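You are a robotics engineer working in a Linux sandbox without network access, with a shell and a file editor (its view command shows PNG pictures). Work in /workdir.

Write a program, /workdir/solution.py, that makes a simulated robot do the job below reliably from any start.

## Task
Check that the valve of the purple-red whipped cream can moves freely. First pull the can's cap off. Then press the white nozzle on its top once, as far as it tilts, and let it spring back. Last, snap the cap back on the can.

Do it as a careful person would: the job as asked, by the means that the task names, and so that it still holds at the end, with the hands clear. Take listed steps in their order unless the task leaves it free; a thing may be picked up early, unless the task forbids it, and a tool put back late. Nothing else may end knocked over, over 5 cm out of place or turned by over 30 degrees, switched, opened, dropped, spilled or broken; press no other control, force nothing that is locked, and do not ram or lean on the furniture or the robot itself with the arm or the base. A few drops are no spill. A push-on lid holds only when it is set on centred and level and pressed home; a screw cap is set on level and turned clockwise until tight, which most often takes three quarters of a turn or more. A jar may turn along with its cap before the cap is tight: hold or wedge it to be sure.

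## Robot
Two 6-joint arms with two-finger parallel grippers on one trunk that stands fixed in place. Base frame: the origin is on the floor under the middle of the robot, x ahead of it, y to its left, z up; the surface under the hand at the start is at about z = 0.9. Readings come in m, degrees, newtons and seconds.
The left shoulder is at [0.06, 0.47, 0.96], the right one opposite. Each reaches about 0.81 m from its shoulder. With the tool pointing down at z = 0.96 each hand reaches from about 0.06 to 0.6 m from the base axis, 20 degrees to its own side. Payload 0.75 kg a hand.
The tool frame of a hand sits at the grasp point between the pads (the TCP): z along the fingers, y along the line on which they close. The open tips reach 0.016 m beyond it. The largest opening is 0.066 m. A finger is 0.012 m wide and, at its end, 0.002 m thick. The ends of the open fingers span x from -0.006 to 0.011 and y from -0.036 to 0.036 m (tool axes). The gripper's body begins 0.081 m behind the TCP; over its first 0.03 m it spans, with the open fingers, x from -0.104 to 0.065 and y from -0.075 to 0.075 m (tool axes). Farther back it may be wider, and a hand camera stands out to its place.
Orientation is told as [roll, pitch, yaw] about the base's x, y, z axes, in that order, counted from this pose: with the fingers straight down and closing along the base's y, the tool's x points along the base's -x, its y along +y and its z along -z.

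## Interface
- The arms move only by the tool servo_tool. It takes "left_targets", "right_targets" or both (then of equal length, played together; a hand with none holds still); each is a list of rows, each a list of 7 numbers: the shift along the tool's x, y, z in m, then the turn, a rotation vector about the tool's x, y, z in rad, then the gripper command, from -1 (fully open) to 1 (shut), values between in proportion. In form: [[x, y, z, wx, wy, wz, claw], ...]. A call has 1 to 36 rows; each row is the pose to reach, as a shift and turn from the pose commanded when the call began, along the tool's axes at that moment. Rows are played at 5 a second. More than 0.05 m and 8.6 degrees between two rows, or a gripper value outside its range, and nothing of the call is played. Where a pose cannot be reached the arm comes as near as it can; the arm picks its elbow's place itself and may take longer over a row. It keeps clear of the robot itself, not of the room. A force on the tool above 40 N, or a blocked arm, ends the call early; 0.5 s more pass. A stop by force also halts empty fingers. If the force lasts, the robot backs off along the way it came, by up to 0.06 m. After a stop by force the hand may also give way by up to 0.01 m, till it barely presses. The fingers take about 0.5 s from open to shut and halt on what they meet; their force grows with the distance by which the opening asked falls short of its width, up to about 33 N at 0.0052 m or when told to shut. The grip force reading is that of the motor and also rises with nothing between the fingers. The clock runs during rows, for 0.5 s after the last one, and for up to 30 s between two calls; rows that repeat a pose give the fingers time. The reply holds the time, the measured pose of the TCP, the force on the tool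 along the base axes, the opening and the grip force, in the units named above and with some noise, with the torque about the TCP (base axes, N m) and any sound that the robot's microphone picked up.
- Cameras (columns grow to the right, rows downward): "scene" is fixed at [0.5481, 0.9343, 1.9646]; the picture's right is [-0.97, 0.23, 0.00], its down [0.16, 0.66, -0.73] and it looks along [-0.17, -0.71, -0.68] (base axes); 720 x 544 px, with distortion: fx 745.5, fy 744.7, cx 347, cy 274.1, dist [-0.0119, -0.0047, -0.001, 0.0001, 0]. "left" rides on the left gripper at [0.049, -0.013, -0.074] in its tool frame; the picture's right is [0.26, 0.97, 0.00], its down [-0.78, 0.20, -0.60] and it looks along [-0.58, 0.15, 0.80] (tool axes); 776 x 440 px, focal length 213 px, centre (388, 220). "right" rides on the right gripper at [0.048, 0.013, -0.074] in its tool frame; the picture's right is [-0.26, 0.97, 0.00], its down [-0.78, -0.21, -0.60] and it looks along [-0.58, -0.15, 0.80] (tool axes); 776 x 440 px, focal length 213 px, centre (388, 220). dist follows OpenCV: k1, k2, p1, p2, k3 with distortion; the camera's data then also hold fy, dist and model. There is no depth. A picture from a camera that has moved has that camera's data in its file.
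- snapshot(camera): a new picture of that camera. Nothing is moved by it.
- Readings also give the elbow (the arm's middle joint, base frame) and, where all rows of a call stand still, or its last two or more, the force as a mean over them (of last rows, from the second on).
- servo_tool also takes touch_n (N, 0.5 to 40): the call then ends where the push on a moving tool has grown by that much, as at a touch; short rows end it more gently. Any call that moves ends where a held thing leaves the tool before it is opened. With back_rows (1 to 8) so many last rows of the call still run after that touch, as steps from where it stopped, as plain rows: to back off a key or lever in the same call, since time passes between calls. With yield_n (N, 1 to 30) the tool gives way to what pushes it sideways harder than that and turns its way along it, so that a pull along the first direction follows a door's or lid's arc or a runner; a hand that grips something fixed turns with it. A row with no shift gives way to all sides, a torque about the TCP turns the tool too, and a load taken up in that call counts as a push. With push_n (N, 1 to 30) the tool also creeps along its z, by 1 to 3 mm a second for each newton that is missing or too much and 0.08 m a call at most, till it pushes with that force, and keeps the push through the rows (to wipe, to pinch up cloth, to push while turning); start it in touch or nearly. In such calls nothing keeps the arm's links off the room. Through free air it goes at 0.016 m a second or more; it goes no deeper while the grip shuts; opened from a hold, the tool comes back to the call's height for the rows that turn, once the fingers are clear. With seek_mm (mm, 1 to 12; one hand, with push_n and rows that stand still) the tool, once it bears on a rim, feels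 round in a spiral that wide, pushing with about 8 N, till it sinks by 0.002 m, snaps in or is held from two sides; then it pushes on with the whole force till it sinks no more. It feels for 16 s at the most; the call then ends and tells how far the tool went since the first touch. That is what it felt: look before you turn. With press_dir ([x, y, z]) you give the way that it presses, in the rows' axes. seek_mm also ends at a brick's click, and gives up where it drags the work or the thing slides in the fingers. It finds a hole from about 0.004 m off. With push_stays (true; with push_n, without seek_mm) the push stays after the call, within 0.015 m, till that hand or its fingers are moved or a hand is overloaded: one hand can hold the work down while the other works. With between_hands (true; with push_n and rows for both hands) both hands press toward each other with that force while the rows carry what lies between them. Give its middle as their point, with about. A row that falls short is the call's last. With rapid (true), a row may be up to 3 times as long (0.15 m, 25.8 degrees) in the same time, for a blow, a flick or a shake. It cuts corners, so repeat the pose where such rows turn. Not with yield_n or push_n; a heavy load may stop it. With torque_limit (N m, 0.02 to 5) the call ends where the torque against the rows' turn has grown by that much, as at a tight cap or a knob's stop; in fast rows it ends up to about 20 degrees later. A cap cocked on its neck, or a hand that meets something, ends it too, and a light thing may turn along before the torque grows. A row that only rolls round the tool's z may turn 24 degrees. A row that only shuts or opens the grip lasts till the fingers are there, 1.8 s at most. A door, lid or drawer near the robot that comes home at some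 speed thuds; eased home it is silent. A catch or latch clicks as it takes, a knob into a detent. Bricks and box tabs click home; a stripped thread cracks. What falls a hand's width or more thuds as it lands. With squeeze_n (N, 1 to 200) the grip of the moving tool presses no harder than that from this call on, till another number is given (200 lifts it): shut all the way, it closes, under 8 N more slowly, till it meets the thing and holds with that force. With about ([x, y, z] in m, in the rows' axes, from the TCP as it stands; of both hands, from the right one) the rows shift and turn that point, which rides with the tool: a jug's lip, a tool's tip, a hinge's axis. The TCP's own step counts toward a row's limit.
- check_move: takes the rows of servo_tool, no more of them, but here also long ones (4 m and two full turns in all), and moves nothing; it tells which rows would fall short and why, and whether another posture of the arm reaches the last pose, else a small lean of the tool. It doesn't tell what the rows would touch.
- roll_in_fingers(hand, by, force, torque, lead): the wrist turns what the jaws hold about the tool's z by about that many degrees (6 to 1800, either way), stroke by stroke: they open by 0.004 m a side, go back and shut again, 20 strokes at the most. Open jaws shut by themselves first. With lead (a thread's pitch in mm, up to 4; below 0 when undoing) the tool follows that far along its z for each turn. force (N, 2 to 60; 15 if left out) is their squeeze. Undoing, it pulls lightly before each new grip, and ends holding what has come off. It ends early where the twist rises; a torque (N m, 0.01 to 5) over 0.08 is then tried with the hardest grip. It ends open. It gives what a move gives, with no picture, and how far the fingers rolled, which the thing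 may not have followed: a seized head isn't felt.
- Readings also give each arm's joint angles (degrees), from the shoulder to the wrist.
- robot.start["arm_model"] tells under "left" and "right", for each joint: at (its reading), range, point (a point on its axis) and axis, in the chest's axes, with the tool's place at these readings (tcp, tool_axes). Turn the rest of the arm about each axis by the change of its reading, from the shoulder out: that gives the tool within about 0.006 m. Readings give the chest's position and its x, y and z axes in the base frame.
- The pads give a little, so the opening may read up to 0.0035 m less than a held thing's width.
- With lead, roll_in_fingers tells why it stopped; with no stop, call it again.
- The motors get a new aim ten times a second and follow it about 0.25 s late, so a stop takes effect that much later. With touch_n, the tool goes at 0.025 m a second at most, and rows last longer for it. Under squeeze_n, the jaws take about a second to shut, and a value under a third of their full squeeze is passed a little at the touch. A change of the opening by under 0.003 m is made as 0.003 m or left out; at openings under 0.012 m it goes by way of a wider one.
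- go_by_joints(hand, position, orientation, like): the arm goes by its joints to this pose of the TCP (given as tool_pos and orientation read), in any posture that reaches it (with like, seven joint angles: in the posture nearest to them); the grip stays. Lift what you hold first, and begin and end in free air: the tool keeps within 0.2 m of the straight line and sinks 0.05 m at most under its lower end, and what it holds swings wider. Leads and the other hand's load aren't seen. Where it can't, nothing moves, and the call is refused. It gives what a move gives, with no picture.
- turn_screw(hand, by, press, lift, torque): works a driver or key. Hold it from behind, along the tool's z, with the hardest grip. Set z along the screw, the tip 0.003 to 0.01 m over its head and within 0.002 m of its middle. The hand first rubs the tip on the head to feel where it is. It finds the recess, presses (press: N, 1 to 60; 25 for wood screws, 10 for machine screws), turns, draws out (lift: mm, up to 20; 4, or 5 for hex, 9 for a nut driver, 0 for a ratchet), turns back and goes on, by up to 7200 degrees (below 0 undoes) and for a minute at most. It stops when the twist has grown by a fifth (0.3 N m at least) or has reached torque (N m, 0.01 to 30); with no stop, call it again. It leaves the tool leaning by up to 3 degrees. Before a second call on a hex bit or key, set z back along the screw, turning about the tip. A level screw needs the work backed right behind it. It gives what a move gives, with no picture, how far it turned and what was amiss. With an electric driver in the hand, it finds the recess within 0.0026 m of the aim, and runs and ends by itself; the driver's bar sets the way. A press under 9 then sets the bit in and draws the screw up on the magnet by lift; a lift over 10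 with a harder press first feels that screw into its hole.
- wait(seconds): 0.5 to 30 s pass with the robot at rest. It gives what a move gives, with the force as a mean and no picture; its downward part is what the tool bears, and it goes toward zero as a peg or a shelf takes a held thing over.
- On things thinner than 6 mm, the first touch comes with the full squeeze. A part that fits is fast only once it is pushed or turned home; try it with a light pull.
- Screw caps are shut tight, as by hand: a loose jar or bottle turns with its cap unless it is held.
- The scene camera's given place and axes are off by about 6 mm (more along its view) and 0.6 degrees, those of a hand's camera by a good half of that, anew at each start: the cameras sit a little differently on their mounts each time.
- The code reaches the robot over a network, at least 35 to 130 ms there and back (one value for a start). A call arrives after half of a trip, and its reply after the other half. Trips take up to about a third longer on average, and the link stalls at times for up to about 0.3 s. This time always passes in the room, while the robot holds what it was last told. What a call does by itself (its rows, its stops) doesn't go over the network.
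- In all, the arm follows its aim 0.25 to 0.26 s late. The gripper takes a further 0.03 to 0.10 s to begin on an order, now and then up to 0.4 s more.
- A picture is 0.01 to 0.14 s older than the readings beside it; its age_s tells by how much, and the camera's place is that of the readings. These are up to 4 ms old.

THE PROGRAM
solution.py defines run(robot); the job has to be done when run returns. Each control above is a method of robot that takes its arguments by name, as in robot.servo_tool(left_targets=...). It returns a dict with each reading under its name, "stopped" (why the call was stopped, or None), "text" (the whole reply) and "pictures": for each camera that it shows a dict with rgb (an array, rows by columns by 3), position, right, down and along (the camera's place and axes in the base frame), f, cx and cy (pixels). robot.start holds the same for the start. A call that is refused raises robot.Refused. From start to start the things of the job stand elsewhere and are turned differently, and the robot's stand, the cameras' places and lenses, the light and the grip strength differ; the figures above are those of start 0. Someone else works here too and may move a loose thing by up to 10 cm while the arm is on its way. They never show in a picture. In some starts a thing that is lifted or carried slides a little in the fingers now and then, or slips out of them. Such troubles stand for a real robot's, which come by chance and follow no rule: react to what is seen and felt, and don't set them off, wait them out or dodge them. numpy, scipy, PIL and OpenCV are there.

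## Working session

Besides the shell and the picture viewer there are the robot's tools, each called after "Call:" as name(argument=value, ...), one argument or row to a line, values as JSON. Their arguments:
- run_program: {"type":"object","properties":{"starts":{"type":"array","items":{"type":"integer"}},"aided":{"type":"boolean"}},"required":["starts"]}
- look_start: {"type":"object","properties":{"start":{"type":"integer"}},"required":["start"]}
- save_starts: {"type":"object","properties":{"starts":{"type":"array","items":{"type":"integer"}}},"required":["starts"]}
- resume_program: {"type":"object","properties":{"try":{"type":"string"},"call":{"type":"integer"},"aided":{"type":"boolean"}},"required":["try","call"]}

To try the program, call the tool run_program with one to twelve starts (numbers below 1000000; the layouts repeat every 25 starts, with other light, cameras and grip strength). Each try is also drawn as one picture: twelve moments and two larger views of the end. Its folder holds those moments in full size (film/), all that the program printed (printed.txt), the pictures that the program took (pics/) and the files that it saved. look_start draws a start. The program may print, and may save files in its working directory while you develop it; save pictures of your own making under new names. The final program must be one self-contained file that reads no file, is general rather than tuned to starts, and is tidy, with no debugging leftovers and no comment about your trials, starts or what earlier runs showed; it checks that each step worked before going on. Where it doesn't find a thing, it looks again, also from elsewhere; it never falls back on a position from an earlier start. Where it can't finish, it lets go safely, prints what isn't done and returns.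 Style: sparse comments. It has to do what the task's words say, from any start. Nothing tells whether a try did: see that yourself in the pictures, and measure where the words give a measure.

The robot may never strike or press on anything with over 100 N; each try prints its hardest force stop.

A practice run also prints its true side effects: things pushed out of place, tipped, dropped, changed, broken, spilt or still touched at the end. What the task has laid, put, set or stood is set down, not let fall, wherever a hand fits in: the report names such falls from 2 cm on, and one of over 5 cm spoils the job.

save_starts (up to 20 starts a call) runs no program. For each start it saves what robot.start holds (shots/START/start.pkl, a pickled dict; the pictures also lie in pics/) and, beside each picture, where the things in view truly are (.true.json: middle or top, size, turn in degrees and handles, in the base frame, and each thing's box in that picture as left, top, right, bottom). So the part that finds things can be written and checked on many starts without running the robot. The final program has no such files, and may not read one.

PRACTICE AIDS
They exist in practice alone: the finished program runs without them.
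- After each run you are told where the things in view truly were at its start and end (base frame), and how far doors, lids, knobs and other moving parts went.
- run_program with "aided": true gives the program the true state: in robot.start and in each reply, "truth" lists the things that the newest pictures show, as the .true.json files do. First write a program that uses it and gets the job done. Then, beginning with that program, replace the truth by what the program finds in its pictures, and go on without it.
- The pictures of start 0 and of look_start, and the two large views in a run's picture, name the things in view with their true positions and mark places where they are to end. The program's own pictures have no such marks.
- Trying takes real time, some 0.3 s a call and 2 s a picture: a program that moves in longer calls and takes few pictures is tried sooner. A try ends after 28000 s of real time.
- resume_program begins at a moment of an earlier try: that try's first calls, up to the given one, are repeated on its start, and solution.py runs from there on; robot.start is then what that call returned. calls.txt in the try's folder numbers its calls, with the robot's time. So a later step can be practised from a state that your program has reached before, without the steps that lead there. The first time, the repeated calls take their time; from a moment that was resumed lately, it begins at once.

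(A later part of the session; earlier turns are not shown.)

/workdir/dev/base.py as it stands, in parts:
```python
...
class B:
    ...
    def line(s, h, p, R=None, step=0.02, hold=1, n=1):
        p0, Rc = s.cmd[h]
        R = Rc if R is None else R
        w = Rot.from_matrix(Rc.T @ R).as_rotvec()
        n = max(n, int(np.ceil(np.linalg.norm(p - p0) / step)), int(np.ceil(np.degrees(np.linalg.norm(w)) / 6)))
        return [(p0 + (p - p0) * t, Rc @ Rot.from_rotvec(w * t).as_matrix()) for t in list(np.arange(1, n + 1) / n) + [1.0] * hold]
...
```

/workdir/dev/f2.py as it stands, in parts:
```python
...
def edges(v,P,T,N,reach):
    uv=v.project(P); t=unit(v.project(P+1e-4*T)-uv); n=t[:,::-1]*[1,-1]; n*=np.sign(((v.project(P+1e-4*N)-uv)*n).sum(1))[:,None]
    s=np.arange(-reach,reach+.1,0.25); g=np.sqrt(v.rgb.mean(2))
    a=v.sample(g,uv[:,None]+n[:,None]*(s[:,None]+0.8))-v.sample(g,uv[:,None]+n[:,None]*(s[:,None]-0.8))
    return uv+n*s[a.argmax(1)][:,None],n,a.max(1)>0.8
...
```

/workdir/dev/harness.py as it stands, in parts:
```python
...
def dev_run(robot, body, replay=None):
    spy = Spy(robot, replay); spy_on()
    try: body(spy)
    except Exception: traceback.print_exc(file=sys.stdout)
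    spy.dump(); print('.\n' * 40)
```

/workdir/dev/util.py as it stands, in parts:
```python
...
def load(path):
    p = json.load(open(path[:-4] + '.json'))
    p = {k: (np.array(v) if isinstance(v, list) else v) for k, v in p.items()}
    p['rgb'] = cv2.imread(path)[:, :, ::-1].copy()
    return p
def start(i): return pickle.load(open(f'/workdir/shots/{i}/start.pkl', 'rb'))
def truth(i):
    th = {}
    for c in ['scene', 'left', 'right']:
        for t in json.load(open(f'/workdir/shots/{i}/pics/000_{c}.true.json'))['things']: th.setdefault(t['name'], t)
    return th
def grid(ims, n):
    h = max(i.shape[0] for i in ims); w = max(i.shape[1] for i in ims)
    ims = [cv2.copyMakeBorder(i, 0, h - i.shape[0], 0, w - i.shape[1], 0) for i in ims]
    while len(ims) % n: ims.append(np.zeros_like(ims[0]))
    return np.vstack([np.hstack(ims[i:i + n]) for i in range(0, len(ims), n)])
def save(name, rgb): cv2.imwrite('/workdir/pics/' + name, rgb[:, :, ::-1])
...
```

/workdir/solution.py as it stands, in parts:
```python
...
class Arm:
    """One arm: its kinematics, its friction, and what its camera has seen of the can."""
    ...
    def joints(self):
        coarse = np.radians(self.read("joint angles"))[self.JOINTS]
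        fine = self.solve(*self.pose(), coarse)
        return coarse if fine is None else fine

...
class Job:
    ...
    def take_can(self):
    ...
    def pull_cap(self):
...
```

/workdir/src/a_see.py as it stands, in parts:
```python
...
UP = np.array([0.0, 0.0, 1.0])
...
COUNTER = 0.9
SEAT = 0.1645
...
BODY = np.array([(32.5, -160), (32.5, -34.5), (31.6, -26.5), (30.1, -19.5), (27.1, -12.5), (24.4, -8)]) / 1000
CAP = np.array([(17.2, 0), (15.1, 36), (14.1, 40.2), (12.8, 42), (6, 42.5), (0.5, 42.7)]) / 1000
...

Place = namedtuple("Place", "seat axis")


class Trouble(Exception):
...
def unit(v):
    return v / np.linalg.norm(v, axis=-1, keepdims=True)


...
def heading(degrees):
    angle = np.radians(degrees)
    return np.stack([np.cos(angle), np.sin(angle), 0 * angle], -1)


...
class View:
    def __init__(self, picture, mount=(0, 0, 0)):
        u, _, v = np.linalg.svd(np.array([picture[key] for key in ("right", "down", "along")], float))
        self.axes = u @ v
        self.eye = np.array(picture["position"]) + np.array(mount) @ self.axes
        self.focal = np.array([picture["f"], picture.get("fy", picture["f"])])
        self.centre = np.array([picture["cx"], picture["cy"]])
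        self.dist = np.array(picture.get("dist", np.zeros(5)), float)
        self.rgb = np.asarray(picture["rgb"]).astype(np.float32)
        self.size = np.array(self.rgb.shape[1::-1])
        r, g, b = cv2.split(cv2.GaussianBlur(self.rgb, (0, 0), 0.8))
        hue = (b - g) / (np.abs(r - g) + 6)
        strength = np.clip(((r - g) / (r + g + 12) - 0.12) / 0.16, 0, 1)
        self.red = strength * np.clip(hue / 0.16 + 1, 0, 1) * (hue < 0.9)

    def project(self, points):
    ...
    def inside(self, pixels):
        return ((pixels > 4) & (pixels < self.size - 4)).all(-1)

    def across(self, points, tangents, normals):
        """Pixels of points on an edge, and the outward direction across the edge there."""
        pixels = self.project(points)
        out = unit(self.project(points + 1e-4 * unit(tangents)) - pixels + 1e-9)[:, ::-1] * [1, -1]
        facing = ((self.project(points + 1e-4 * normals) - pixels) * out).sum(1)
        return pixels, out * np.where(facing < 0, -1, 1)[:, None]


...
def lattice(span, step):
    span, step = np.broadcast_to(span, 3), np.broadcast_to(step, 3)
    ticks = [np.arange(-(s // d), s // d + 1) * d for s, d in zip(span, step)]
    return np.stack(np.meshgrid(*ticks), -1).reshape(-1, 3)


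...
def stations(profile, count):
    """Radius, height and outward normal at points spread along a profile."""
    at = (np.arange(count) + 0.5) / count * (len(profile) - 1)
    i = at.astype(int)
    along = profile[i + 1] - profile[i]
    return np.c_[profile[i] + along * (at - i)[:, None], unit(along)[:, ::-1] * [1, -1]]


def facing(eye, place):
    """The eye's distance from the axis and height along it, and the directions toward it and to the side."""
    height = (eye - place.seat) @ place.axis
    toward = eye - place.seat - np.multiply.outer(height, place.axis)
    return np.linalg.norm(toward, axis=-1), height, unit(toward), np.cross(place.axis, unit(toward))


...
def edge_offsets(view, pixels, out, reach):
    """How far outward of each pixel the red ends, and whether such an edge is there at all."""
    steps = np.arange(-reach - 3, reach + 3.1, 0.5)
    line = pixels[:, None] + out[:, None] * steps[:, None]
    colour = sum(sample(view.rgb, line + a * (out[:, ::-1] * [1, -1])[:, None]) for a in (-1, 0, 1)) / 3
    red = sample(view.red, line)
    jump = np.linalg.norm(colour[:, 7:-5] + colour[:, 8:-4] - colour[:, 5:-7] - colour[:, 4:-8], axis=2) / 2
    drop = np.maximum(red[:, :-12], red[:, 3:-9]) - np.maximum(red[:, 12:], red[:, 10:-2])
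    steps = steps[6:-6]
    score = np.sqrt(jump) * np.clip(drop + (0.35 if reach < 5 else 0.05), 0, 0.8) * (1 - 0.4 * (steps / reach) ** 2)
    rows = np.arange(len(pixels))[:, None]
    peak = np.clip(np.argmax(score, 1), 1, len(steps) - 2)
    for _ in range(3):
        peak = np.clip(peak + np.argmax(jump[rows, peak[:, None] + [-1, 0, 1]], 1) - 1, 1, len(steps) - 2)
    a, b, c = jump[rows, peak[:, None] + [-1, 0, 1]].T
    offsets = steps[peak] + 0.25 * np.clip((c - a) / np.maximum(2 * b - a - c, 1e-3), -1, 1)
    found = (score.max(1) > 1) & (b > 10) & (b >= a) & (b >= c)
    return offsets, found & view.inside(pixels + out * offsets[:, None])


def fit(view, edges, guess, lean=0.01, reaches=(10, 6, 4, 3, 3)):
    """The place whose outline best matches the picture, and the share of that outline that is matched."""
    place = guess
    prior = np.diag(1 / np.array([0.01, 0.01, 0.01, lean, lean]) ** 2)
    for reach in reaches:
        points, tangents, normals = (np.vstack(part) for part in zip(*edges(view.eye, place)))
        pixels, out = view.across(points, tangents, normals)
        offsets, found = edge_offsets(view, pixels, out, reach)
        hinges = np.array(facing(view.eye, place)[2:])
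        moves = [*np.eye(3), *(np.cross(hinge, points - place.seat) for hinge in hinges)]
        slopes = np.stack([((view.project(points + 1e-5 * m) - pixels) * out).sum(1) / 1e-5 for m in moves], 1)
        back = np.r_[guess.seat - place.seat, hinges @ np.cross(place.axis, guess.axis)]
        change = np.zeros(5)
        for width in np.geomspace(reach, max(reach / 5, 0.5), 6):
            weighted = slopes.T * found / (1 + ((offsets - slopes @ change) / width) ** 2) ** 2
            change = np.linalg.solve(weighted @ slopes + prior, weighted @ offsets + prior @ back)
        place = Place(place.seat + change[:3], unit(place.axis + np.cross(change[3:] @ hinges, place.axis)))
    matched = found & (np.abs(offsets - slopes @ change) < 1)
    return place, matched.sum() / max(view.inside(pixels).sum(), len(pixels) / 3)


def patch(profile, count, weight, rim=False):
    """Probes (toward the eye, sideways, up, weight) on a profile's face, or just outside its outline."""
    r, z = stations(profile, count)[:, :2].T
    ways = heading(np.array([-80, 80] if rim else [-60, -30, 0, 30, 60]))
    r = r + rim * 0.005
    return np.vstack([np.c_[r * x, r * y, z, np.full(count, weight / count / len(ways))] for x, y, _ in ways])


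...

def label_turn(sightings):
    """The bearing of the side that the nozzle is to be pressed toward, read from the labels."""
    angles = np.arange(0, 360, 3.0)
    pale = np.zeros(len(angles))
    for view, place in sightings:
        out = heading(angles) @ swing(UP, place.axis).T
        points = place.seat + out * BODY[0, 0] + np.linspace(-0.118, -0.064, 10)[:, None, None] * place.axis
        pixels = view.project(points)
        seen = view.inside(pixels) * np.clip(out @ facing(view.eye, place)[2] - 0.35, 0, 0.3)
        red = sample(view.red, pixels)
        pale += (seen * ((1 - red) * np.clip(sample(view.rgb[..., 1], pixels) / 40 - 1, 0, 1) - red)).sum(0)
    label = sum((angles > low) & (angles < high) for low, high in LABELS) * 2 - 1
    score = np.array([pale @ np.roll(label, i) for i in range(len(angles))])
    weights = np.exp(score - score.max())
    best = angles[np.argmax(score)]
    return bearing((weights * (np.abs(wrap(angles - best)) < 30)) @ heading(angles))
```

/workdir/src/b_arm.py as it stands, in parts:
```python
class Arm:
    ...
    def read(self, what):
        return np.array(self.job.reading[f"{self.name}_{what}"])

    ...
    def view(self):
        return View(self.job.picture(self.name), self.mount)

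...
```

```bash
cd /workdir; sed -i "s/    spy = Spy(robot, replay); spy_on()/    out = sys.stdout; sys.stdout = open('log.txt', 'w'); spy = Spy(robot, replay); spy_on()/; s/    spy.dump(); print('.\\\\n' \* 40)/    spy.dump(); sys.stdout.close(); sys.stdout = out/" dev/harness.py; tail -7 dev/harness.py; grep -v '^\.$' runs/008_start15/printed.txt | head -72 | cut -c1-150 | sed 's/  */ /g'
cat > dev/vw.py <<'E'
import sys; sys.path[:0]=['dev','.']
from util import load,grid,save,pickle,glob
import importlib; from solution import *
def spy(run): return pickle.load(open(f'/workdir/runs/{run}/spy.pkl','rb'))
def over(v,edges,place,z=2,pad=30,reach=3,gamma=0.7):
    P,T,N=(np.vstack(a) for a in zip(*edges(v.eye,place))); uv,n=v.across(P,T,N); off,ok=edge_offsets(v,uv,n,reach)
    lo=np.maximum(uv.min(0)-pad,0).astype(int); hi=np.minimum(uv.max(0)+pad,v.size).astype(int)
    im=cv2.resize((255*(v.rgb[lo[1]:hi[1],lo[0]:hi[0]]/255)**gamma).astype(np.uint8),None,fx=z,fy=z,interpolation=cv2.INTER_CUBIC)
    for p,nn,o,k in zip(uv,n,off,ok):
        cv2.circle(im,tuple(((p-lo)*z).astype(int)),1,(0,255,0) if k else (0,120,255),-1)
        if k: cv2.line(im,tuple(((p-lo)*z).astype(int)),tuple(((p+nn*o-lo)*z).astype(int)),(255,255,0),1)
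    return im
E
python3 - <<'E'
import sys; sys.path[:0]=['dev']
from vw import *
L=spy('008_start22'); v=View(L[3]['pictures']['left'],np.array([-1,-.2,-4.5])/1000)
p=Place(np.array([.5006,-.0339,1.0465]),UP)
save('o.png',grid([over(v,can_edges,p,3),v.rgb.astype(np.uint8)],2))
E
```

```text
        print(f'     move miss={(pm - p) * 1000} {np.degrees(Rotation.from_matrix(Rm @ R.T).magnitude()):.1f}deg slack={np.degrees(s.slack)} q={np.degrees(s.joints()).round().astype(int)}')
    g.update(fit=fit1, search=search1, make_plan=plan1, mount_error=mount1); Arm.move = move1
def dev_run(robot, body, replay=None):
    out = sys.stdout; sys.stdout = open('log.txt', 'w'); spy = Spy(robot, replay); spy_on()
    try: body(spy)
    except Exception: traceback.print_exc(file=sys.stdout)
    spy.dump(); sys.stdout.close(); sys.stdout = out
#1 take_can/survey snap scene
 search d=[-116. 70. 0.] sc=0.84
 fit can_edges seat=[ 384. 71. 1061.1] lean=[ 0.1 -0. ] moved=[ 0. 1. -3.4] q=0.93
#2 survey/travel l t=3.0 p=[ 284. 191.9 1099.9] F=[ 6 -11 6] op=66.0 can=[393 61 984]/0/26.0 cap=[ 393 61 1088]/0/26.0 
#3 take_can/survey snap left
 mount [2.3 3.5 3. ]
 search d=[ 16. -12. -4.] sc=0.94
 fit can_edges seat=[ 396. 63.5 1061.2] lean=[0.9 0.9] moved=[-4. 5.5 0.7] q=0.82
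#4 survey/travel r t=6.1 p=[ 302.9 -69.3 1107.3] F=[2 0 7] op=66.0 can=[393 61 984]/0/26.0 cap=[ 393 61 1088]/0/26.0 
#5 take_can/survey snap right
 mount [1.2 1. 2. ]
 search d=[18. 12. 0.] sc=0.90
 fit can_edges seat=[ 390.7 66.4 1069.7] lean=[-0.6 0.4] moved=[-11.3 -15.6 5.2] q=0.79
 PLAN turn=30 holder=right [ 0. 58.4 58.4 -50.7 0. 38. 1. ]
#6 take_can/travel r t=9.4 p=[ 337.2 -17.4 1072. ] F=[0 2 6] op=66.0 can=[393 61 984]/0/26.0 cap=[ 393 61 1088]/0/26.0 
#7 take_can/track snap right
 search d=[18. 30. 12.] sc=0.83
 fit can_edges seat=[ 396.2 76.7 1074. ] lean=[-0.6 0.4] moved=[-12.5 -19.7 -7.7] q=0.61
#8 move1/move r t=11.8 p=[ 370.2 33.1 1079.7] F=[ -9 -12 0] op=66.0 can=[393 61 984]/0/26.0 cap=[ 393 61 1088]/0/26.0 
 move miss=[ 0.3 -1. -0.3] 0.2deg slack=[0.5 1.8 0.9 0.5 0.6 0.5] q=[ 58 15 106 0 -31 0]
#9 close_in/track snap right
 search d=[4. 6. 2.] sc=0.77
 fit can_edges seat=[ 386. 64. 1068.7] lean=[-0.6 0.5] moved=[-14.2 -18.7 -7.3] q=0.83
#10 move1/move r t=13.5 p=[ 384.8 65.8 1074.4] F=[ -7 -13 -1] op=66.0 can=[393 61 984]/0/26.0 cap=[ 393 61 1088]/0/26.0 
#11 move1/move r t=14.7 p=[ 384.8 65.3 1071. ] F=[ 7 13 -4] op=66.0 can=[393 61 984]/0/26.0 cap=[ 393 61 1088]/0/26.0 
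#12 move1/move r t=15.8 p=[ 387.2 62.8 1075.8] F=[ 8 12 -3] op=66.0 can=[393 61 984]/0/26.0 cap=[ 393 61 1088]/0/26.0 
 move miss=[ 1.3 -1.2 1.1] 0.2deg slack=[0.4 2. 0.9 0.4 0.7 0.4] q=[ 58 21 98 0 -28 -1]
#13 close_in/track snap right
 search d=[ 8. 10. 10.] sc=0.66
 fit can_edges seat=[ 385.4 63.2 1067.5] lean=[-0.7 0.5] moved=[ -8.6 -10.8 -11.2] q=0.68
#14 move1/move r t=17.1 p=[ 384.2 63.2 1074.5] F=[3 3 6] op=66.0 can=[393 61 984]/0/26.0 cap=[ 393 61 1088]/0/26.0 
#15 move1/move r t=18.3 p=[ 384.9 64.5 1073.8] F=[-10 -13 0] op=66.0 can=[393 61 984]/0/26.0 cap=[ 393 61 1088]/0/26.0 
#16 move1/move r t=19.5 p=[ 385.8 62.7 1071.7] F=[10 14 -4] op=66.0 can=[393 61 984]/0/26.0 cap=[ 393 61 1088]/0/26.0 
 move miss=[ 0.5 -0.5 -1.8] 0.4deg slack=[0.3 2.1 0.8 0.4 0.7 0.4] q=[ 59 21 98 1 -29 -2]
#17 close_in/track snap right
 search d=[6. 8. 8.] sc=0.66
 fit can_edges seat=[ 386. 65.9 1069. ] lean=[-0.8 0.7] moved=[-5.3 -5.3 -6.5] q=0.60
#18 move1/move r t=20.8 p=[ 385.4 65.6 1076.1] F=[ -7 -15 0] op=66.0 can=[393 61 984]/0/26.0 cap=[ 393 61 1088]/0/26.0 
#19 move1/move r t=22.0 p=[ 386.3 67.3 1073.5] F=[-6 -8 3] op=66.0 can=[393 61 984]/0/26.0 cap=[ 393 61 1088]/0/26.0 
#20 move1/move r t=23.1 p=[ 387.1 64.9 1075.8] F=[10 14 -4] op=66.0 can=[393 61 984]/0/26.0 cap=[ 393 61 1088]/0/26.0 
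 move miss=[ 1.2 -1. 0.8] 0.4deg slack=[0.3 2.3 0.8 0.6 0.7 0.8] q=[ 59 21 97 1 -29 -2]
#21 close_in/track snap right
 search d=[ 8. 8. 10.] sc=0.66
 fit can_edges seat=[ 385.2 63.6 1067.7] lean=[-1. 0.8] moved=[ -8.8 -10.2 -11.2] q=0.78
#22 move1/move r t=24.4 p=[ 384.5 63.2 1074.1] F=[ 9 14 -5] op=66.0 can=[393 61 984]/0/26.0 cap=[ 393 61 1088]/0/26.0 
#23 move1/move r t=25.6 p=[ 385.1 65. 1072.9] F=[-7 -9 2] op=66.0 can=[393 61 984]/0/26.0 cap=[ 393 61 1088]/0/26.0 
#24 move1/move r t=26.8 p=[ 385.9 62.5 1074.9] F=[ 9 13 -6] op=66.0 can=[393 61 984]/0/26.0 cap=[ 393 61 1088]/0/26.0 
 move miss=[ 0.8 -1.2 1.2] 0.3deg slack=[0.3 2. 0.6 0.5 0.4 0.5] q=[ 59 21 98 1 -28 -2]
#25 close_in/track snap right
 search d=[ 8. 10. 10.] sc=0.68
 fit can_edges seat=[ 385.4 63.8 1067.8] lean=[-1.1 0.9] moved=[-7.8 -9.8 -9.9] q=0.78
#26 move1/move r t=29.5 p=[ 386. 63. 1030.] F=[1 2 7] op=66.0 can=[393 61 984]/0/26.0 cap=[ 393 61 1088]/0/26.0 
 move miss=[-0.1 -0.2 -0.3] 0.3deg slack=[0.3 2. 0.6 0.8 0.2 0.7] q=[ 59 25 101 1 -36 -2]
#27 relax/bear r t=30.7 p=[ 386.1 63. 1029.9] F=[ 1 -1 -2] op=66.0 can=[393 61 984]/0/26.0 cap=[ 393 61 1088]/0/26.0 
#28 take_can/grip r t=32.2 p=[ 386. 63.1 1029.9] F=[-1 -2 0] op=63.6 can=[393 61 984]/0/26.0 cap=[ 394 60 1088]/0/26.0 
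#29 take_can/bear r t=34.2 p=[ 385.1 62.7 1029.7] F=[ 5 8 30] op=63.6 can=[393 61 984]/0/26.0 cap=[ 392 60 1088]/0/26.0 
#30 pull_cap/travel l t=35.3 p=[ 335.6 136.3 1087. ] F=[-8 7 -4] op=66.0 can=[393 60 984]/0/25.0 cap=[ 392 60 1088]/0/25.0 
#31 pull_cap/track snap left
 search d=[ 6. -10. 0.] sc=0.90
 fit can_edges seat=[ 395.2 63. 1062.9] lean=[1.1 1.2] moved=[-6.7 9.5 1.6] q=0.86
#32 move1/move l t=37.4 p=[ 368.1 97.4 1086.3] F=[-9 9 -3] op=66.0 can=[393 60 984]/0/25.0 cap=[ 393 60 1088]/0/25.0 
 move miss=[ 0.9 -0.9 -0.4] 0.3deg slack=[0.5 1.8 0.8 0.5 0.5 0.5] q=[ 50 -5 106 4 27 -3]
#33 close_in/track snap left
 search d=[ 6. -8. 0.] sc=0.92
 fit can_edges seat=[ 393.9 63.8 1063.8] lean=[1.3 1.3] moved=[-7.4 8.8 0.9] q=0.83
#34 move1/move l t=39.4 p=[ 394.1 63.1 1086.5] F=[-10 10 -6] op=66.0 can=[393 60 984]/0/25.0 cap=[ 393 60 1088]/0/25.0 
#35 move1/move l t=40.5 p=[ 395.6 64.9 1088.9] F=[ 4 -6 -4] op=66.0 can=[393 61 984]/0/25.0 cap=[ 393 60 1088]/0/25.0 
#36 move1/move l t=41.7 p=[ 392.3 64.1 1085.6] F=[ 9 -10 1] op=66.0 can=[393 61 984]/0/25.0 cap=[ 393 60 1088]/0/25.0 
 move miss=[-2.1 -0.2 -2.2] 0.5deg slack=[0.2 1.8 0.6 0.5 0.5 0.4] q=[50 2 97 3 29 -2]
#37 close_in/track snap left
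 search d=[ 8. -8. -2.] sc=0.90
 fit can_edges seat=[ 393.8 63.5 1063.8] lean=[1.4 1.4] moved=[-8.1 7.7 2.1] q=0.67
```

View /workdir/pics/o.png

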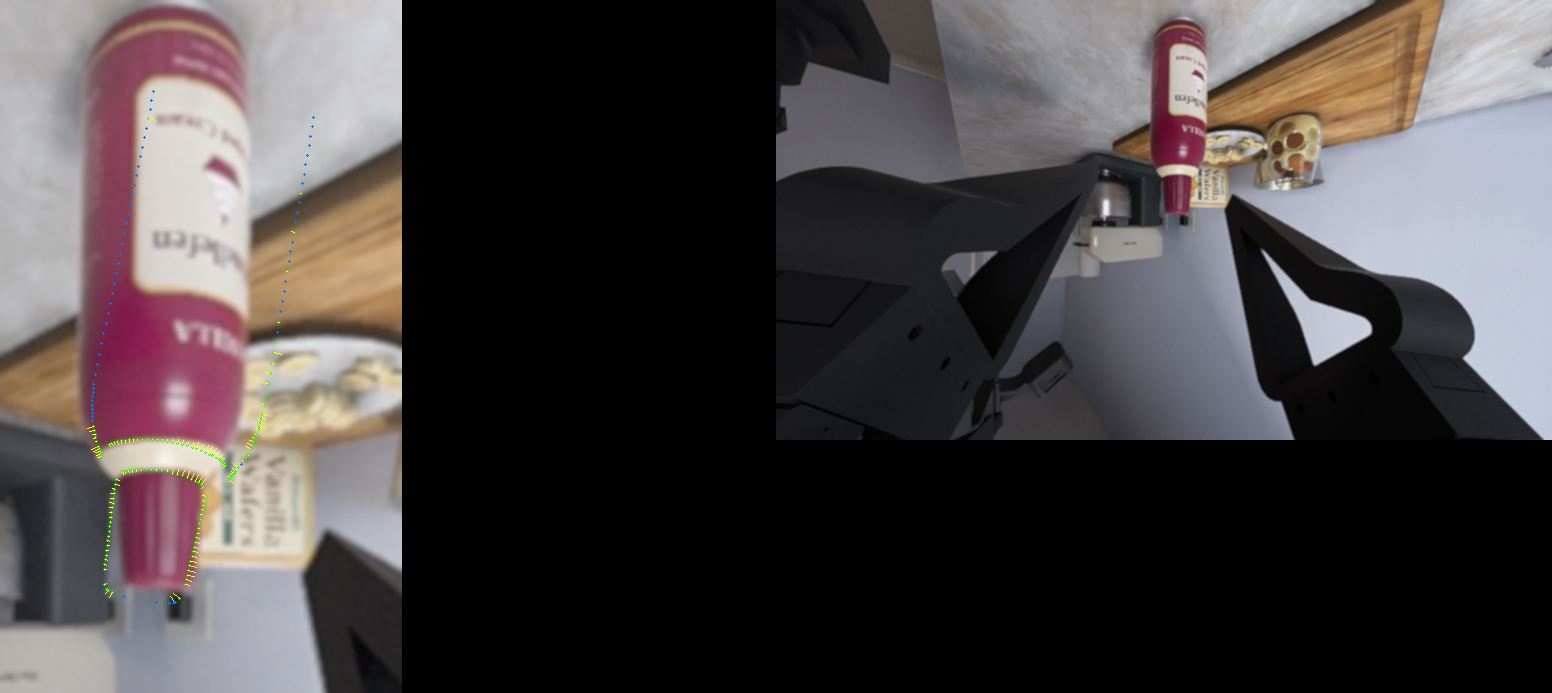

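```bash
cd /workdir; head -c 900 runs/008_start15/calls.txt; echo; cat > dev/j3.py <<'E'
import sys; sys.path[:0]=['dev']
from vw import *
import solution as S
np.set_printoptions(precision=2,suppress=True,linewidth=200)
class Fake:
    Refused=Exception
    def __init__(s,L): s.start=L[0]; s.L=L[1:]
    def __getattr__(s,n): return lambda **k: s.L.pop(0)
play0=Arm.play
def play1(s,aims,**k):
    q0=s.joints(); a0=s.aim; r=play0(s,aims,**k); q1=s.joints()
    print(s.name[0],len(aims),'dcmd',np.degrees(aims[-1]-a0)[[0,1,2,4]],'dq',np.degrees(q1-q0)[[0,1,2,4]],'lag',np.degrees(aims[-1]-q1)[[0,1,2,4]]); return r
Arm.play=play1
j=Job(Fake(spy('008_start15'))); j.take_can(); j.pull_cap()
E
python3 dev/j3.py | sed 's/  */ /g'
```

```text
1 0.1 s snapshot
2 3.0 s go_by_joints
3 3.0 s snapshot
4 6.1 s go_by_joints
5 6.1 s snapshot
6 9.4 s go_by_joints
7 9.5 s snapshot
8 11.8 s servo_tool
9 11.8 s snapshot
10 13.5 s servo_tool
11 14.7 s servo_tool
12 15.8 s servo_tool
13 15.9 s snapshot
14 17.1 s servo_tool
15 18.3 s servo_tool
16 19.5 s servo_tool
17 19.6 s snapshot
18 20.8 s servo_tool
19 22.0 s servo_tool
20 23.1 s servo_tool
21 23.2 s snapshot
22 24.4 s servo_tool
23 25.6 s servo_tool
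24 26.8 s servo_tool
25 26.8 s snapshot
26 29.5 s servo_tool
27 30.7 s servo_tool
28 32.2 s servo_tool
29 34.2 s servo_tool
30 35.3 s go_by_joints
31 35.3 s snapshot
32 37.4 s servo_tool
33 37.5 s snapshot
34 39.4 s servo_tool
35 40.5 s servo_tool
36 41.7 s servo_tool
37 41.7 s snapshot
38 43.0 s servo_tool
39 44.2 s servo_tool
40 45.4 s servo_tool
41 45.4 s snapshot
42 46.6 s servo_tool
43 47.8 s servo_tool
44 49.0 s servo_tool
45 49.0 s 
r 8 dcmd [ -0.09 9.24 -15.27 4.75] dq [ -0.26 9.21 -14.24 3.93] lag [-0.05 -0.13 -0.94 -0.05]
r 5 dcmd [ 0.89 6.01 -8.52 2.72] dq [ 0.69 6.29 -8.67 2.28] lag [ 0.15 -0.41 -0.78 0.4 ]
r 3 dcmd [-0.57 -2.08 1.08 0.44] dq [-0.13 -0.06 0.12 0.9 ] lag [-0.3 -2.44 0.18 -0.06]
r 3 dcmd [-0.12 -0.4 0.04 -1.09] dq [-0.36 -0.38 0.06 -0.32] lag [-0.06 -2.46 0.16 -0.83]
r 3 dcmd [ 0.64 2.11 0.33 -0.46] dq [ 0.47 0.01 0.49 -0.8 ] lag [ 0.11 -0.36 0.01 -0.49]
r 3 dcmd [-0.5 0.28 -1.09 1.05] dq [-0.27 0.25 -0.38 0.33] lag [-0.11 -0.33 -0.7 0.23]
r 3 dcmd [ 0.31 -2.29 1.05 0.02] dq [ 0.01 -0.14 0.31 0.32] lag [ 0.19 -2.48 0.04 -0.08]
r 3 dcmd [ 0.21 2.43 -1.69 0.28] dq [ 0.34 0.08 -0.84 0.45] lag [ 0.05 -0.13 -0.81 -0.25]
r 3 dcmd [-0.48 0.38 -0.06 -0.88] dq [-0.31 0.62 -0.26 -0.59] lag [-0.12 -0.37 -0.61 -0.53]
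r 3 dcmd [ 0.36 -2.76 1.02 0.92] dq [-0.03 -0.44 0.3 0.05] lag [ 0.28 -2.68 0.11 0.34]
r 3 dcmd [ 0.15 -0.27 0.6 0.08] dq [ 0.28 -0.49 0.72 0.35] lag [ 0.14 -2.45 -0. 0.08]
r 3 dcmd [-0.51 2.55 -0.88 -1.02] dq [-0.32 0.52 -0.32 -0.53] lag [-0.05 -0.42 -0.57 -0.42]
r 3 dcmd [ 0.41 -2.47 0.87 0.82] dq [ 0.06 -0.56 0.24 0.61] lag [ 0.3 -2.34 0.06 -0.21]
r 10 dcmd [-0.37 6.65 2.45 -7.59] dq [ 0.02 4.67 2.55 -7.51] lag [-0.09 -0.36 -0.04 -0.29]
r 3 dcmd [ 0.17 -1.01 -0.32 0.12] dq [ 0.04 0.02 -0.01 0. ] lag [ 0.04 -1.38 -0.35 -0.17]
r 4 dcmd [0. 0. 0. 0.] dq [-0.03 -0.01 -0.01 0.05] lag [ 0.07 -1.37 -0.34 -0.22]
r 7 dcmd [0.01 4.81 2.2 1.03] dq [ 0.12 0.08 0.29 -0.84] lag [-0.04 3.36 1.57 1.65]
l 7 dcmd [ 0.03 8.78 -8.14 -2.11] dq [-0.05 9.04 -8.36 -2.1 ] lag [-0.11 -0.12 -0.7 -0.64]
l 6 dcmd [ 0.63 7.75 -9.36 2.01] dq [ 0.35 7.94 -9.39 1.45] lag [ 0.18 -0.31 -0.67 -0.09]
l 3 dcmd [-0.53 -1.99 0.03 0.11] dq [-0.27 -0.22 -0.07 0.06] lag [-0.09 -2.08 -0.58 -0.04]
l 3 dcmd [0.41 0.03 0.9 0.04] dq [ 0.35 -0.07 0.55 -0.15] lag [-0.03 -1.98 -0.23 0.15]
l 3 dcmd [-0.46 1.91 -1.07 0.23] dq [-0.47 0.16 -0.65 0.6 ] lag [-0.02 -0.23 -0.66 -0.22]
l 3 dcmd [ 0.33 -0.03 0.64 -0.88] dq [ 0.29 0.01 0.15 -0.82] lag [ 0.02 -0.27 -0.16 -0.28]
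l 3 dcmd [-0.23 -0.05 0. 0.73] dq [0.02 0.02 0.17 0.35] lag [-0.22 -0.34 -0.33 0.1 ]
l 3 dcmd [-0.18 -1.85 -0.63 0.11] dq [-0.25 -0.01 -0.08 0.13] lag [-0.15 -2.18 -0.88 0.08]
l 3 dcmd [ 0.33 -0.25 -0.05 -0.02] dq [ 0.19 -0.18 -0.07 -0.02] lag [-0.01 -2.26 -0.86 0.08]
l 3 dcmd [-0.25 2. 0.01 -0. ] dq [-0.05 -0.01 0.01 0.05] lag [-0.21 -0.24 -0.86 0.03]
l 3 dcmd [ 0.09 -0.84 0.26 -0.17] dq [-0.04 -0.01 0.02 0. ] lag [-0.08 -1.08 -0.61 -0.14]
l 4 dcmd [0. 0. 0. 0.] dq [-0.3 0.01 -0.07 0.1 ] lag [ 0.22 -1.08 -0.54 -0.24]
l 4 dcmd [-0.45 -2.08 -0.97 -0.29] dq [-0.02 0.01 -0.08 0.19] lag [-0.21 -3.18 -1.42 -0.71]
l 3 dcmd [-0.07 -0.71 -0.43 -0.15] dq [ 0.04 -0.04 0.01 0.03] lag [-0.31 -3.84 -1.86 -0.9 ]
l 3 dcmd [-0.04 -0.71 -0.43 -0.15] dq [-0.24 -2.53 -1.3 -0.68] lag [-0.11 -2.02 -1. -0.37]
l 4 dcmd [ 0.26 4.02 -7.29 10.26] dq [ 0.02 2.13 -7.4 9.83] lag [ 0.13 -0.13 -0.88 0.07]
l 3 dcmd [ 0.19 -2.11 -0.03 0.04] dq [ 0.2 -0.06 -0.08 0.12] lag [ 0.12 -2.17 -0.83 -0.02]
```

```bash
cd /workdir; python3 - <<'E'
s=open('src/a_see.py').read()
a=s.index('def patch(profile'); b=s.index('def label_turn')
s=s[:a]+'''def patch(profile, count, weight, angles=(-55, -25, 0, 25, 55), margin=0.0):
    """Probes (toward the eye, sideways, up, weight) at these angles round a profile."""
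    r, z = stations(profile, count)[:, :2].T + [[margin], [0]]
    share = np.full(count, weight / count / len(angles))
    return np.vstack([np.c_[r * x, r * y, z, share] for x, y, _ in heading(np.array(angles))])


def border(profile, count, weight):
    return np.vstack([patch(profile, count, weight * share, (-77, 77), margin)
                      for margin, share in ((-0.0025, 1), (0.0025, -0.5), (0.007, -0.5))])


SHOULDER = np.vstack([(BODY[0, 0], -0.058), BODY[2:-1]])
BODY_PROBES = np.vstack([patch(SHOULDER, 6, 0.4), border(SHOULDER, 6, 0.35), border(BODY[:2], 8, 0.25),
                         patch(np.array([BODY[-1], CAP[0]]), 1, -0.2)])
CAP_PROBES = np.vstack([patch(CAP[:2], 5, 0.5), border(CAP[:3], 6, 0.5), patch(CAP[-3:] + [0, 0.006], 2, -0.2)])
CAN_PROBES = np.vstack([BODY_PROBES * [1, 1, 1, 0.65], CAP_PROBES * [1, 1, 1, 0.35]])


def search(view, probes, guess, span, leans=(0,)):
    """The place within span of the guess where the picture's red best fills the probes, and its score."""
    red = np.pad(cv2.GaussianBlur(view.red, (0, 0), 1.0), 1)
    core = probes[probes[:, 3] > 0, 2][:5]
    found = []

    def redness(points):
        pixels = np.clip(view.project(points) + 1, 0, view.size + 1).astype(int)
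        return red[pixels[..., 1], pixels[..., 0]]

    for lean in leans:
        seat, reach = guess.seat, np.array(span)
        axis = unit(guess.axis + np.radians(lean) * facing(view.eye, guess)[3])
        for step in (0.006, 0.003, 0.0015):
            seats = seat + lattice(reach, step)
            likely = sum(redness(seats + axis * z) for z in core) + 0.05 * np.cos(np.arange(len(seats)))
            seats = seats[np.argsort(-likely)[:6000]]
            toward, side = facing(view.eye, Place(seats, axis))[2:]
            frames = np.stack([toward, side, np.broadcast_to(axis, side.shape)], 1)
            score = redness(seats[:, None] + probes[:, :3] @ frames) @ probes[:, 3]
            score -= 0.02 * (((seats - guess.seat) / np.maximum(span, 0.02)) ** 2).sum(1)
            seat, reach = seats[np.argmax(score)], np.minimum(reach, 2.01 * step)
        found.append((Place(seat, axis), score.max()))
    return max(found, key=lambda pair: pair[1])


'''+s[b:]
open('src/a_see.py','w').write(s)
E
cat > dev/t7.py <<'E'
import sys,time; sys.path[:0]=['dev','src']
from util import *; from a_see import *
np.set_printoptions(precision=1,suppress=True,linewidth=200)
S=[]
for i in range(25):
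    s=start(i); t=truth(i)['whipped cream can']; c=np.array([*t['centre'][:2],0.9+SEAT]); v=View(s['pictures']['scene'])
    p,sc=search(v,CAN_PROBES,Place(np.array([0.5,0,COUNTER+SEAT]),UP),(0.35,0.45,0)); S.append((np.linalg.norm(p.seat-c)*1000,sc*100))
print(np.array(S).T)
for run,items in (('008_start22',[(3,'left',[-1,-.2,-4.5])]),('008_start15',[(3,'left',[2.3,3.5,3])]+[(n,'right',[1.2,1,2]) for n in (5,7,9,13,17,21,25)]+[(n,'left',[2.3,3.5,3]) for n in (31,33,37,41,45,48)])):
    L=pickle.load(open(f'runs/{run}/spy.pkl','rb')); c=np.array([*[t for t in L[0]['truth'] if 'cream can' in t['name']][0]['centre'][:2],1.0645])
    for n,h,m in items:
        v=View(L[n]['pictures'][h],np.array(m)/1000); t0=time.time()
        p,sc=search(v,CAN_PROBES,Place(c,UP),(0.13,0.13,0.05) if n<6 else 0.025,(-9,-4.5,0,4.5,9)); line=f'{n} {h[0]} {(p.seat-c)*1000} {np.degrees(p.axis[:2])} {sc:.2f} {time.time()-t0:.1f}s'
        for lean in (0.005,0.02):
            p2,q=fit(v,can_edges,p,lean); line+=f' | {(p2.seat-c)*1000} {np.degrees(p2.axis[:2])} {q:.2f}'
        print(line)
E
python3 dev/t7.py | sed 's/  */ /g; s/\[ /[/g'
```

```text
[[13.8 12.3 11.4 17.7 7.5 28.7 17.7 16.8 7.4 11.3 1.6 5.3 11. 8.2 23.4 16. 10.2 18.5 15.1 14.7 21.9 33.6 4.5 15. 3.9]
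 [71.6 67.9 84.7 68.6 80.4 81.4 66.4 81.6 68.4 73.9 69.6 74.9 67.7 69.3 56.3 74.4 70.2 70.7 75.7 76.7 69.5 67.5 72.4 66. 78.3]]
3 l [18. 19.5 -27. ] [6.5 6.1] 0.85 0.9s | [13.5 23.2 -24.6] [6.9 6.5] 0.76 | [14.3 22.5 -25.5] [8.1 6.1] 0.86
3 l [6. 0. -3.] [3.4 3. ] 0.84 0.9s | [1.1 5.5 -2.4] [2.3 2. ] 0.82 | [0.6 5.5 -2.3] [1.6 1.7] 0.86
5 r [4.5 15. 1.5] [0. 0.] 0.74 0.8s | [-2.5 5. 5.3] [-0.5 0.3] 0.81 | [15. 25.6 -1.6] [-2.6 0.2] 0.58
7 r [9. 25.5 12. ] [0. 0.] 0.72 0.2s | [4.7 17.2 10.1] [-0. 0.] 0.68 | [5.4 18.6 10.9] [-0.3 -0.8] 0.70
9 r [7.5 21. 13.5] [0. 0.] 0.71 0.2s | [1.1 11. 8.2] [0. -0.1] 0.62 | [-0.7 9.5 7.9] [-1.2 -0.9] 0.54
13 r [3. 13.5 13.5] [0. 0.] 0.63 0.2s | [-6.3 5.5 4.8] [-0.5 0.2] 0.58 | [-6.5 5.1 5.1] [-1.4 0.3] 0.56
17 r [1.5 12. 13.5] [0. 0.] 0.63 0.2s | [-6.7 5.2 4.7] [-0.6 0.5] 0.59 | [-6.9 5. 4.6] [-0.9 0.5] 0.61
21 r [1.5 12. 13.5] [0. 0.] 0.63 0.2s | [-7.7 2.1 3. ] [-0.5 0.4] 0.60 | [-7.7 3.2 3.3] [-1. 1.8] 0.73
25 r [1.5 13.5 13.5] [-3.1 3.2] 0.64 0.2s | [-8.7 3.3 2.7] [-2.9 2.9] 0.51 | [-7.5 3.4 3.4] [-1.1 2. ] 0.71
31 l [3. 0. -1.5] [3.4 2.9] 0.79 0.2s | [1.9 3.1 -1.5] [2.2 1.7] 0.77 | [1.4 3.3 -1.5] [2. 1.] 0.86
33 l [6. -4.5 -1.5] [3.3 3. ] 0.78 0.2s | [1.2 2.9 -0.9] [2.4 2. ] 0.67 | [0.8 3. -1. ] [2.4 0.9] 0.86
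37 l [3. 0. -1.5] [3.2 3.1] 0.78 0.2s | [1.1 2.3 -0.9] [2.4 2.3] 0.63 | [0.6 2.7 -0.8] [2.6 0.9] 0.80
41 l [4.5 -1.5 -1.5] [3.2 3.1] 0.77 0.2s | [1.1 2.2 -1.2] [2.5 2.4] 0.65 | [0.6 2.6 -1. ] [2.6 1. ] 0.79
45 l [3. 0. -1.5] [3.2 3.1] 0.76 0.2s | [1.1 1.9 -1.2] [2.6 2.5] 0.61 | [0.5 2.4 -0.8] [2.6 1. ] 0.78
48 l [4.5 -1.5 -3. ] [3.3 3. ] 0.74 0.2s | [0.8 2. -0.9] [2.5 2.3] 0.69 | [0.4 2.2 -0.8] [2.7 1. ] 0.79
```

```bash
cd /workdir; python3 - <<'E'
import sys; sys.path[:0]=['dev']
from vw import *
L=spy('008_start15'); ims=[]; c=np.array([.393,.061,1.0645])
for n,d,l in ((5,[-2.5,5,5.3],[-.5,.3]),(9,[1.1,11,8.2],[0,0]),(13,[-6.3,5.5,4.8],[-.5,.2]),(21,[-7.7,3.2,3.3],[-1,1.8])):
    v=View(L[n]['pictures']['right'],np.array([1.2,1,2])/1000)
    im=over(v,can_edges,Place(c+np.array(d)/1000,unit(np.r_[np.radians(l),1])),4 if n==5 else 2,pad=20); ims.append(im[:640])
save('o.png',grid(ims,4))
E
```

```text
(no output)
```

View /workdir/pics/o.png

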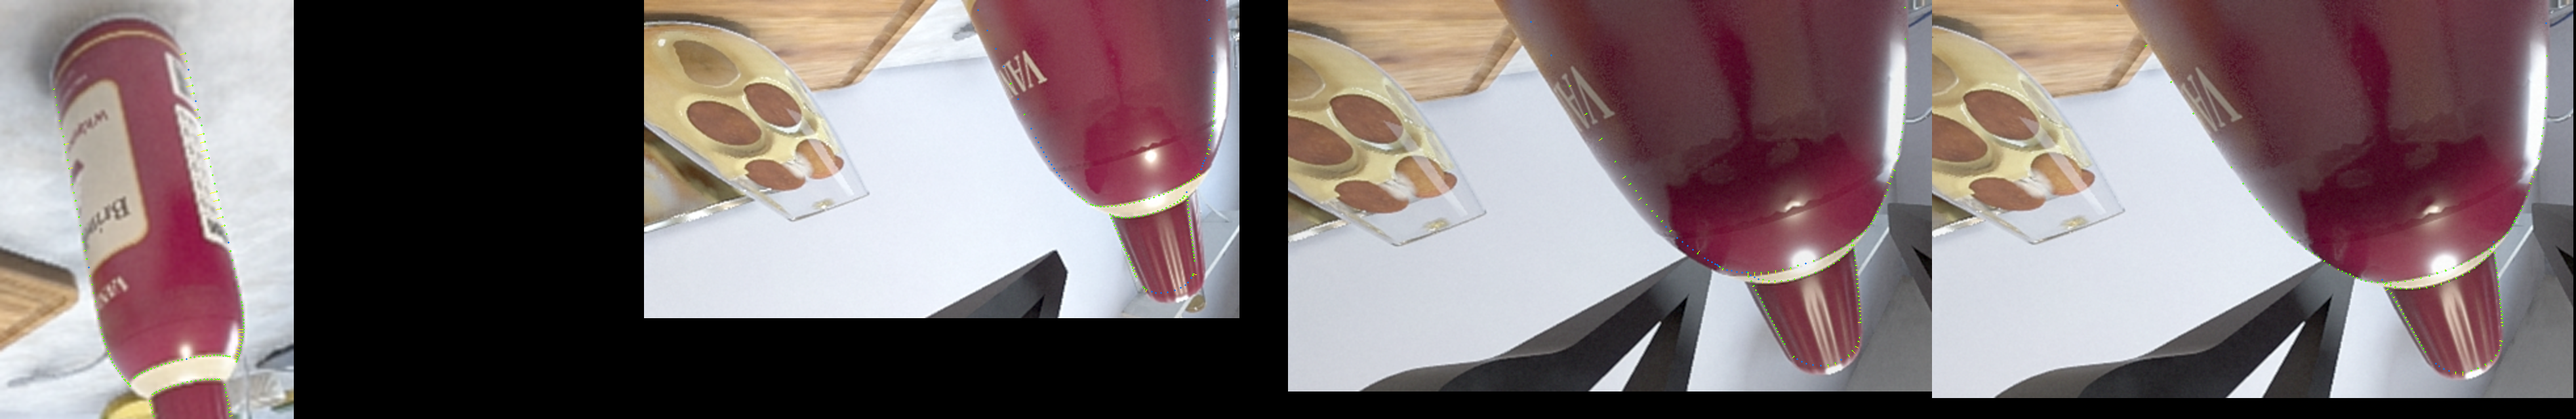

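```bash
cd /workdir; python3 - <<'E'
s=open('src/a_see.py').read()
s=s.replace("strength = np.clip(((r - g) / (r + g + 12) - 0.12) / 0.16, 0, 1)","strength = np.clip(((r - g) / (r + g + 12) - 0.04) / 0.18, 0, 1)")
s=s.replace("""np.clip(drop + (0.35 if reach < 5 else 0.05), 0, 0.8)""","""np.clip(drop + (0.5 if reach < 5 else 0.2), 0, 1)""")
s=s.replace('''"""How far outward of each pixel the red ends, and whether such an edge is there at all."""''','''"""How far outward of each pixel the red ends, and how clear that edge is."""''')
s=s.replace("""    found = (score.max(1) > 1) & (b > 10) & (b >= a) & (b >= c)
    return offsets, found & view.inside(pixels + out * offsets[:, None])""","""    found = (score.max(1) > 1) & (b > 8) & (b >= a) & (b >= c) & view.inside(pixels + out * offsets[:, None])
    return offsets, found * np.sqrt(np.minimum(b / 50, 1))""")
s=s.replace("""    matched = found & (np.abs(offsets - slopes @ change) < 1)
""","""    matched = found / (1 + (offsets - slopes @ change) ** 4)
""")
s=s.replace("def fit(view, edges, guess, lean=0.01, reaches=(10, 6, 4, 3, 3)):","def fit(view, edges, guess, lean):").replace("for reach in reaches:","for reach in (10, 6, 4, 3, 3):")
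s=s.replace("np.array([0.01, 0.01, 0.01, lean, lean])","np.array([0.02, 0.02, 0.02, lean, lean])")
s=s.replace('''def label_turn''','''def locate(view, shape, guess, span, leans=(0,), lean=0.015):
    """Where a shape stands near the guess, or None."""
    rough, score = search(view, shape.probes, guess, span, leans)
    # Glossy flanks look pale, so the red alone makes the can seem farther away than it is.
    starts = [Place(rough.seat + (view.eye - rough.seat) * nearer, rough.axis) for nearer in (0, 0.05, 0.1)]
    place, match = max((fit(view, shape.edges, start, lean) for start in [*starts, guess]), key=lambda pair: pair[1])
    return place if score > 0.4 and match > 0.35 else None


def label_turn''')
s=s.replace('''CAN_PROBES = np.vstack([BODY_PROBES * [1, 1, 1, 0.65], CAP_PROBES * [1, 1, 1, 0.35]])
''','''CAPPED_CAN = Shape(np.vstack([BODY_PROBES * [1, 1, 1, 0.65], CAP_PROBES * [1, 1, 1, 0.35]]), can_edges)
OPEN_CAN = Shape(BODY_PROBES, body_edges)
LONE_CAP = Shape(CAP_PROBES, cap_edges)
''').replace('Place = namedtuple("Place", "seat axis")\n','Place = namedtuple("Place", "seat axis")\nShape = namedtuple("Shape", "probes edges")\n')
open('src/a_see.py','w').write(s)
E
cat > dev/t7.py <<'E'
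import sys,time; sys.path[:0]=['dev','src']
from util import *; from a_see import *
np.set_printoptions(precision=1,suppress=True,linewidth=200)
S=[]
for i in range(25):
    s=start(i); t=truth(i)['whipped cream can']; c=np.array([*t['centre'][:2],0.9+SEAT]); v=View(s['pictures']['scene'])
    p,sc=search(v,CAPPED_CAN.probes,Place(np.array([0.5,0,COUNTER+SEAT]),UP),(0.35,0.45,0)); S.append((np.linalg.norm(p.seat-c)*1000,sc*100))
print(np.array(S).T.round().astype(int))
for run,items in (('008_start22',[(3,'left',[-1,-.2,-4.5])]),('008_start15',[(3,'left',[2.3,3.5,3])]+[(n,'right',[1.2,1,2]) for n in (5,7,9,13,17,21,25)]+[(n,'left',[2.3,3.5,3]) for n in (31,37,48)])):
    L=pickle.load(open(f'runs/{run}/spy.pkl','rb')); c=np.array([*[t for t in L[0]['truth'] if 'cream can' in t['name']][0]['centre'][:2],1.0645])
    for n,h,m in items:
        v=View(L[n]['pictures'][h],np.array(m)/1000); t0=time.time()
        p,sc=search(v,CAPPED_CAN.probes,Place(c,UP),(0.13,0.13,0.05) if n<6 else 0.025,(-9,-4.5,0,4.5,9)); line=f'{n} {h[0]} {(p.seat-c)*1000} {sc:.2f}'
        for k in (0,0.05,0.1):
            p2,q=fit(v,can_edges,Place(p.seat+(v.eye-p.seat)*k,p.axis),0.015); line+=f' | {(p2.seat-c)*1000} {np.degrees(p2.axis[:2])} {q:.2f}'
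        print(line)
E
python3 dev/t7.py | sed 's/  */ /g; s/\[ /[/g'
```

```text
[[14 12 11 18 8 29 18 17 7 13 2 5 11 8 23 16 9 16 15 15 16 34 5 10 4]
 [73 74 88 75 80 82 74 82 73 79 76 77 75 75 66 78 75 76 72 78 75 75 76 74 76]]
3 l [10.5 25.5 -24. ] 0.88 | [13.7 23.1 -24.9] [7.6 6.5] 0.76 | [13.5 23.3 -24.8] [7.6 6.5] 0.76 | [13.3 23.5 -24.7] [7.6 6.5] 0.76
3 l [4.5 0. -4.5] 0.85 | [0.6 5.4 -2.3] [1.5 1.6] 0.89 | [0.6 5.5 -2.3] [1.5 1.6] 0.89 | [0.5 5.5 -2.3] [1.5 1.6] 0.89
5 r [0. 9. 3.] 0.77 | [-3. 4.7 5.6] [-1.1 0.1] 0.81 | [-3. 4.7 5.6] [-1.1 0.1] 0.81 | [-3.1 4.6 5.6] [-1.1 0.1] 0.80
7 r [4.5 19.5 10.5] 0.72 | [-0. 11.8 8. ] [-0.6 1. ] 0.72 | [-0.2 11.6 7.9] [-0.6 1. ] 0.73 | [-0.1 11.7 7.9] [-0.6 1. ] 0.72
9 r [4.5 19.5 12. ] 0.72 | [-7.5 2.9 4. ] [-1. 0.9] 0.79 | [-7.5 2.9 4. ] [-1. 0.9] 0.79 | [-7.5 2.9 4. ] [-1. 0.9] 0.79
13 r [0. 12. 12.] 0.63 | [-7.9 1.9 3.1] [-1.6 0. ] 0.80 | [-7.9 1.9 3.1] [-1.6 0. ] 0.80 | [-7.9 1.9 3.1] [-1.6 0. ] 0.80
17 r [1.5 12. 13.5] 0.63 | [-8.1 2.1 3.1] [-1.5 -0. ] 0.80 | [-8.1 2.1 3.1] [-1.5 -0. ] 0.80 | [-8.1 2.1 3.1] [-1.5 -0. ] 0.80
21 r [1.5 12. 13.5] 0.63 | [-8.1 2. 3.1] [-1.5 -0.1] 0.78 | [-8.1 2. 3.1] [-1.5 -0.1] 0.78 | [-8.1 2. 3.1] [-1.5 -0.1] 0.78
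25 r [1.5 13.5 13.5] 0.65 | [-7.9 2.1 3.2] [-1.6 -0. ] 0.80 | [-7.9 2.1 3.2] [-1.6 -0. ] 0.80 | [-7.9 2.1 3.3] [-1.7 -0.1] 0.81
31 l [1.5 3. 0. ] 0.80 | [1.3 3.4 -1.5] [2.1 1. ] 0.84 | [1.3 3.4 -1.5] [2.1 1. ] 0.84 | [1.3 3.4 -1.5] [2.1 1. ] 0.84
37 l [3. 0. 0.] 0.79 | [0.6 2.8 -0.7] [2.4 1. ] 0.76 | [0.6 2.8 -0.7] [2.4 1. ] 0.76 | [0.6 2.8 -0.7] [2.4 1. ] 0.76
48 l [3. 0. -1.5] 0.75 | [0.5 2.2 -0.8] [2.6 1.1] 0.75 | [0.5 2.2 -0.8] [2.6 1.1] 0.75 | [0.5 2.2 -0.8] [2.6 1.1] 0.75
```

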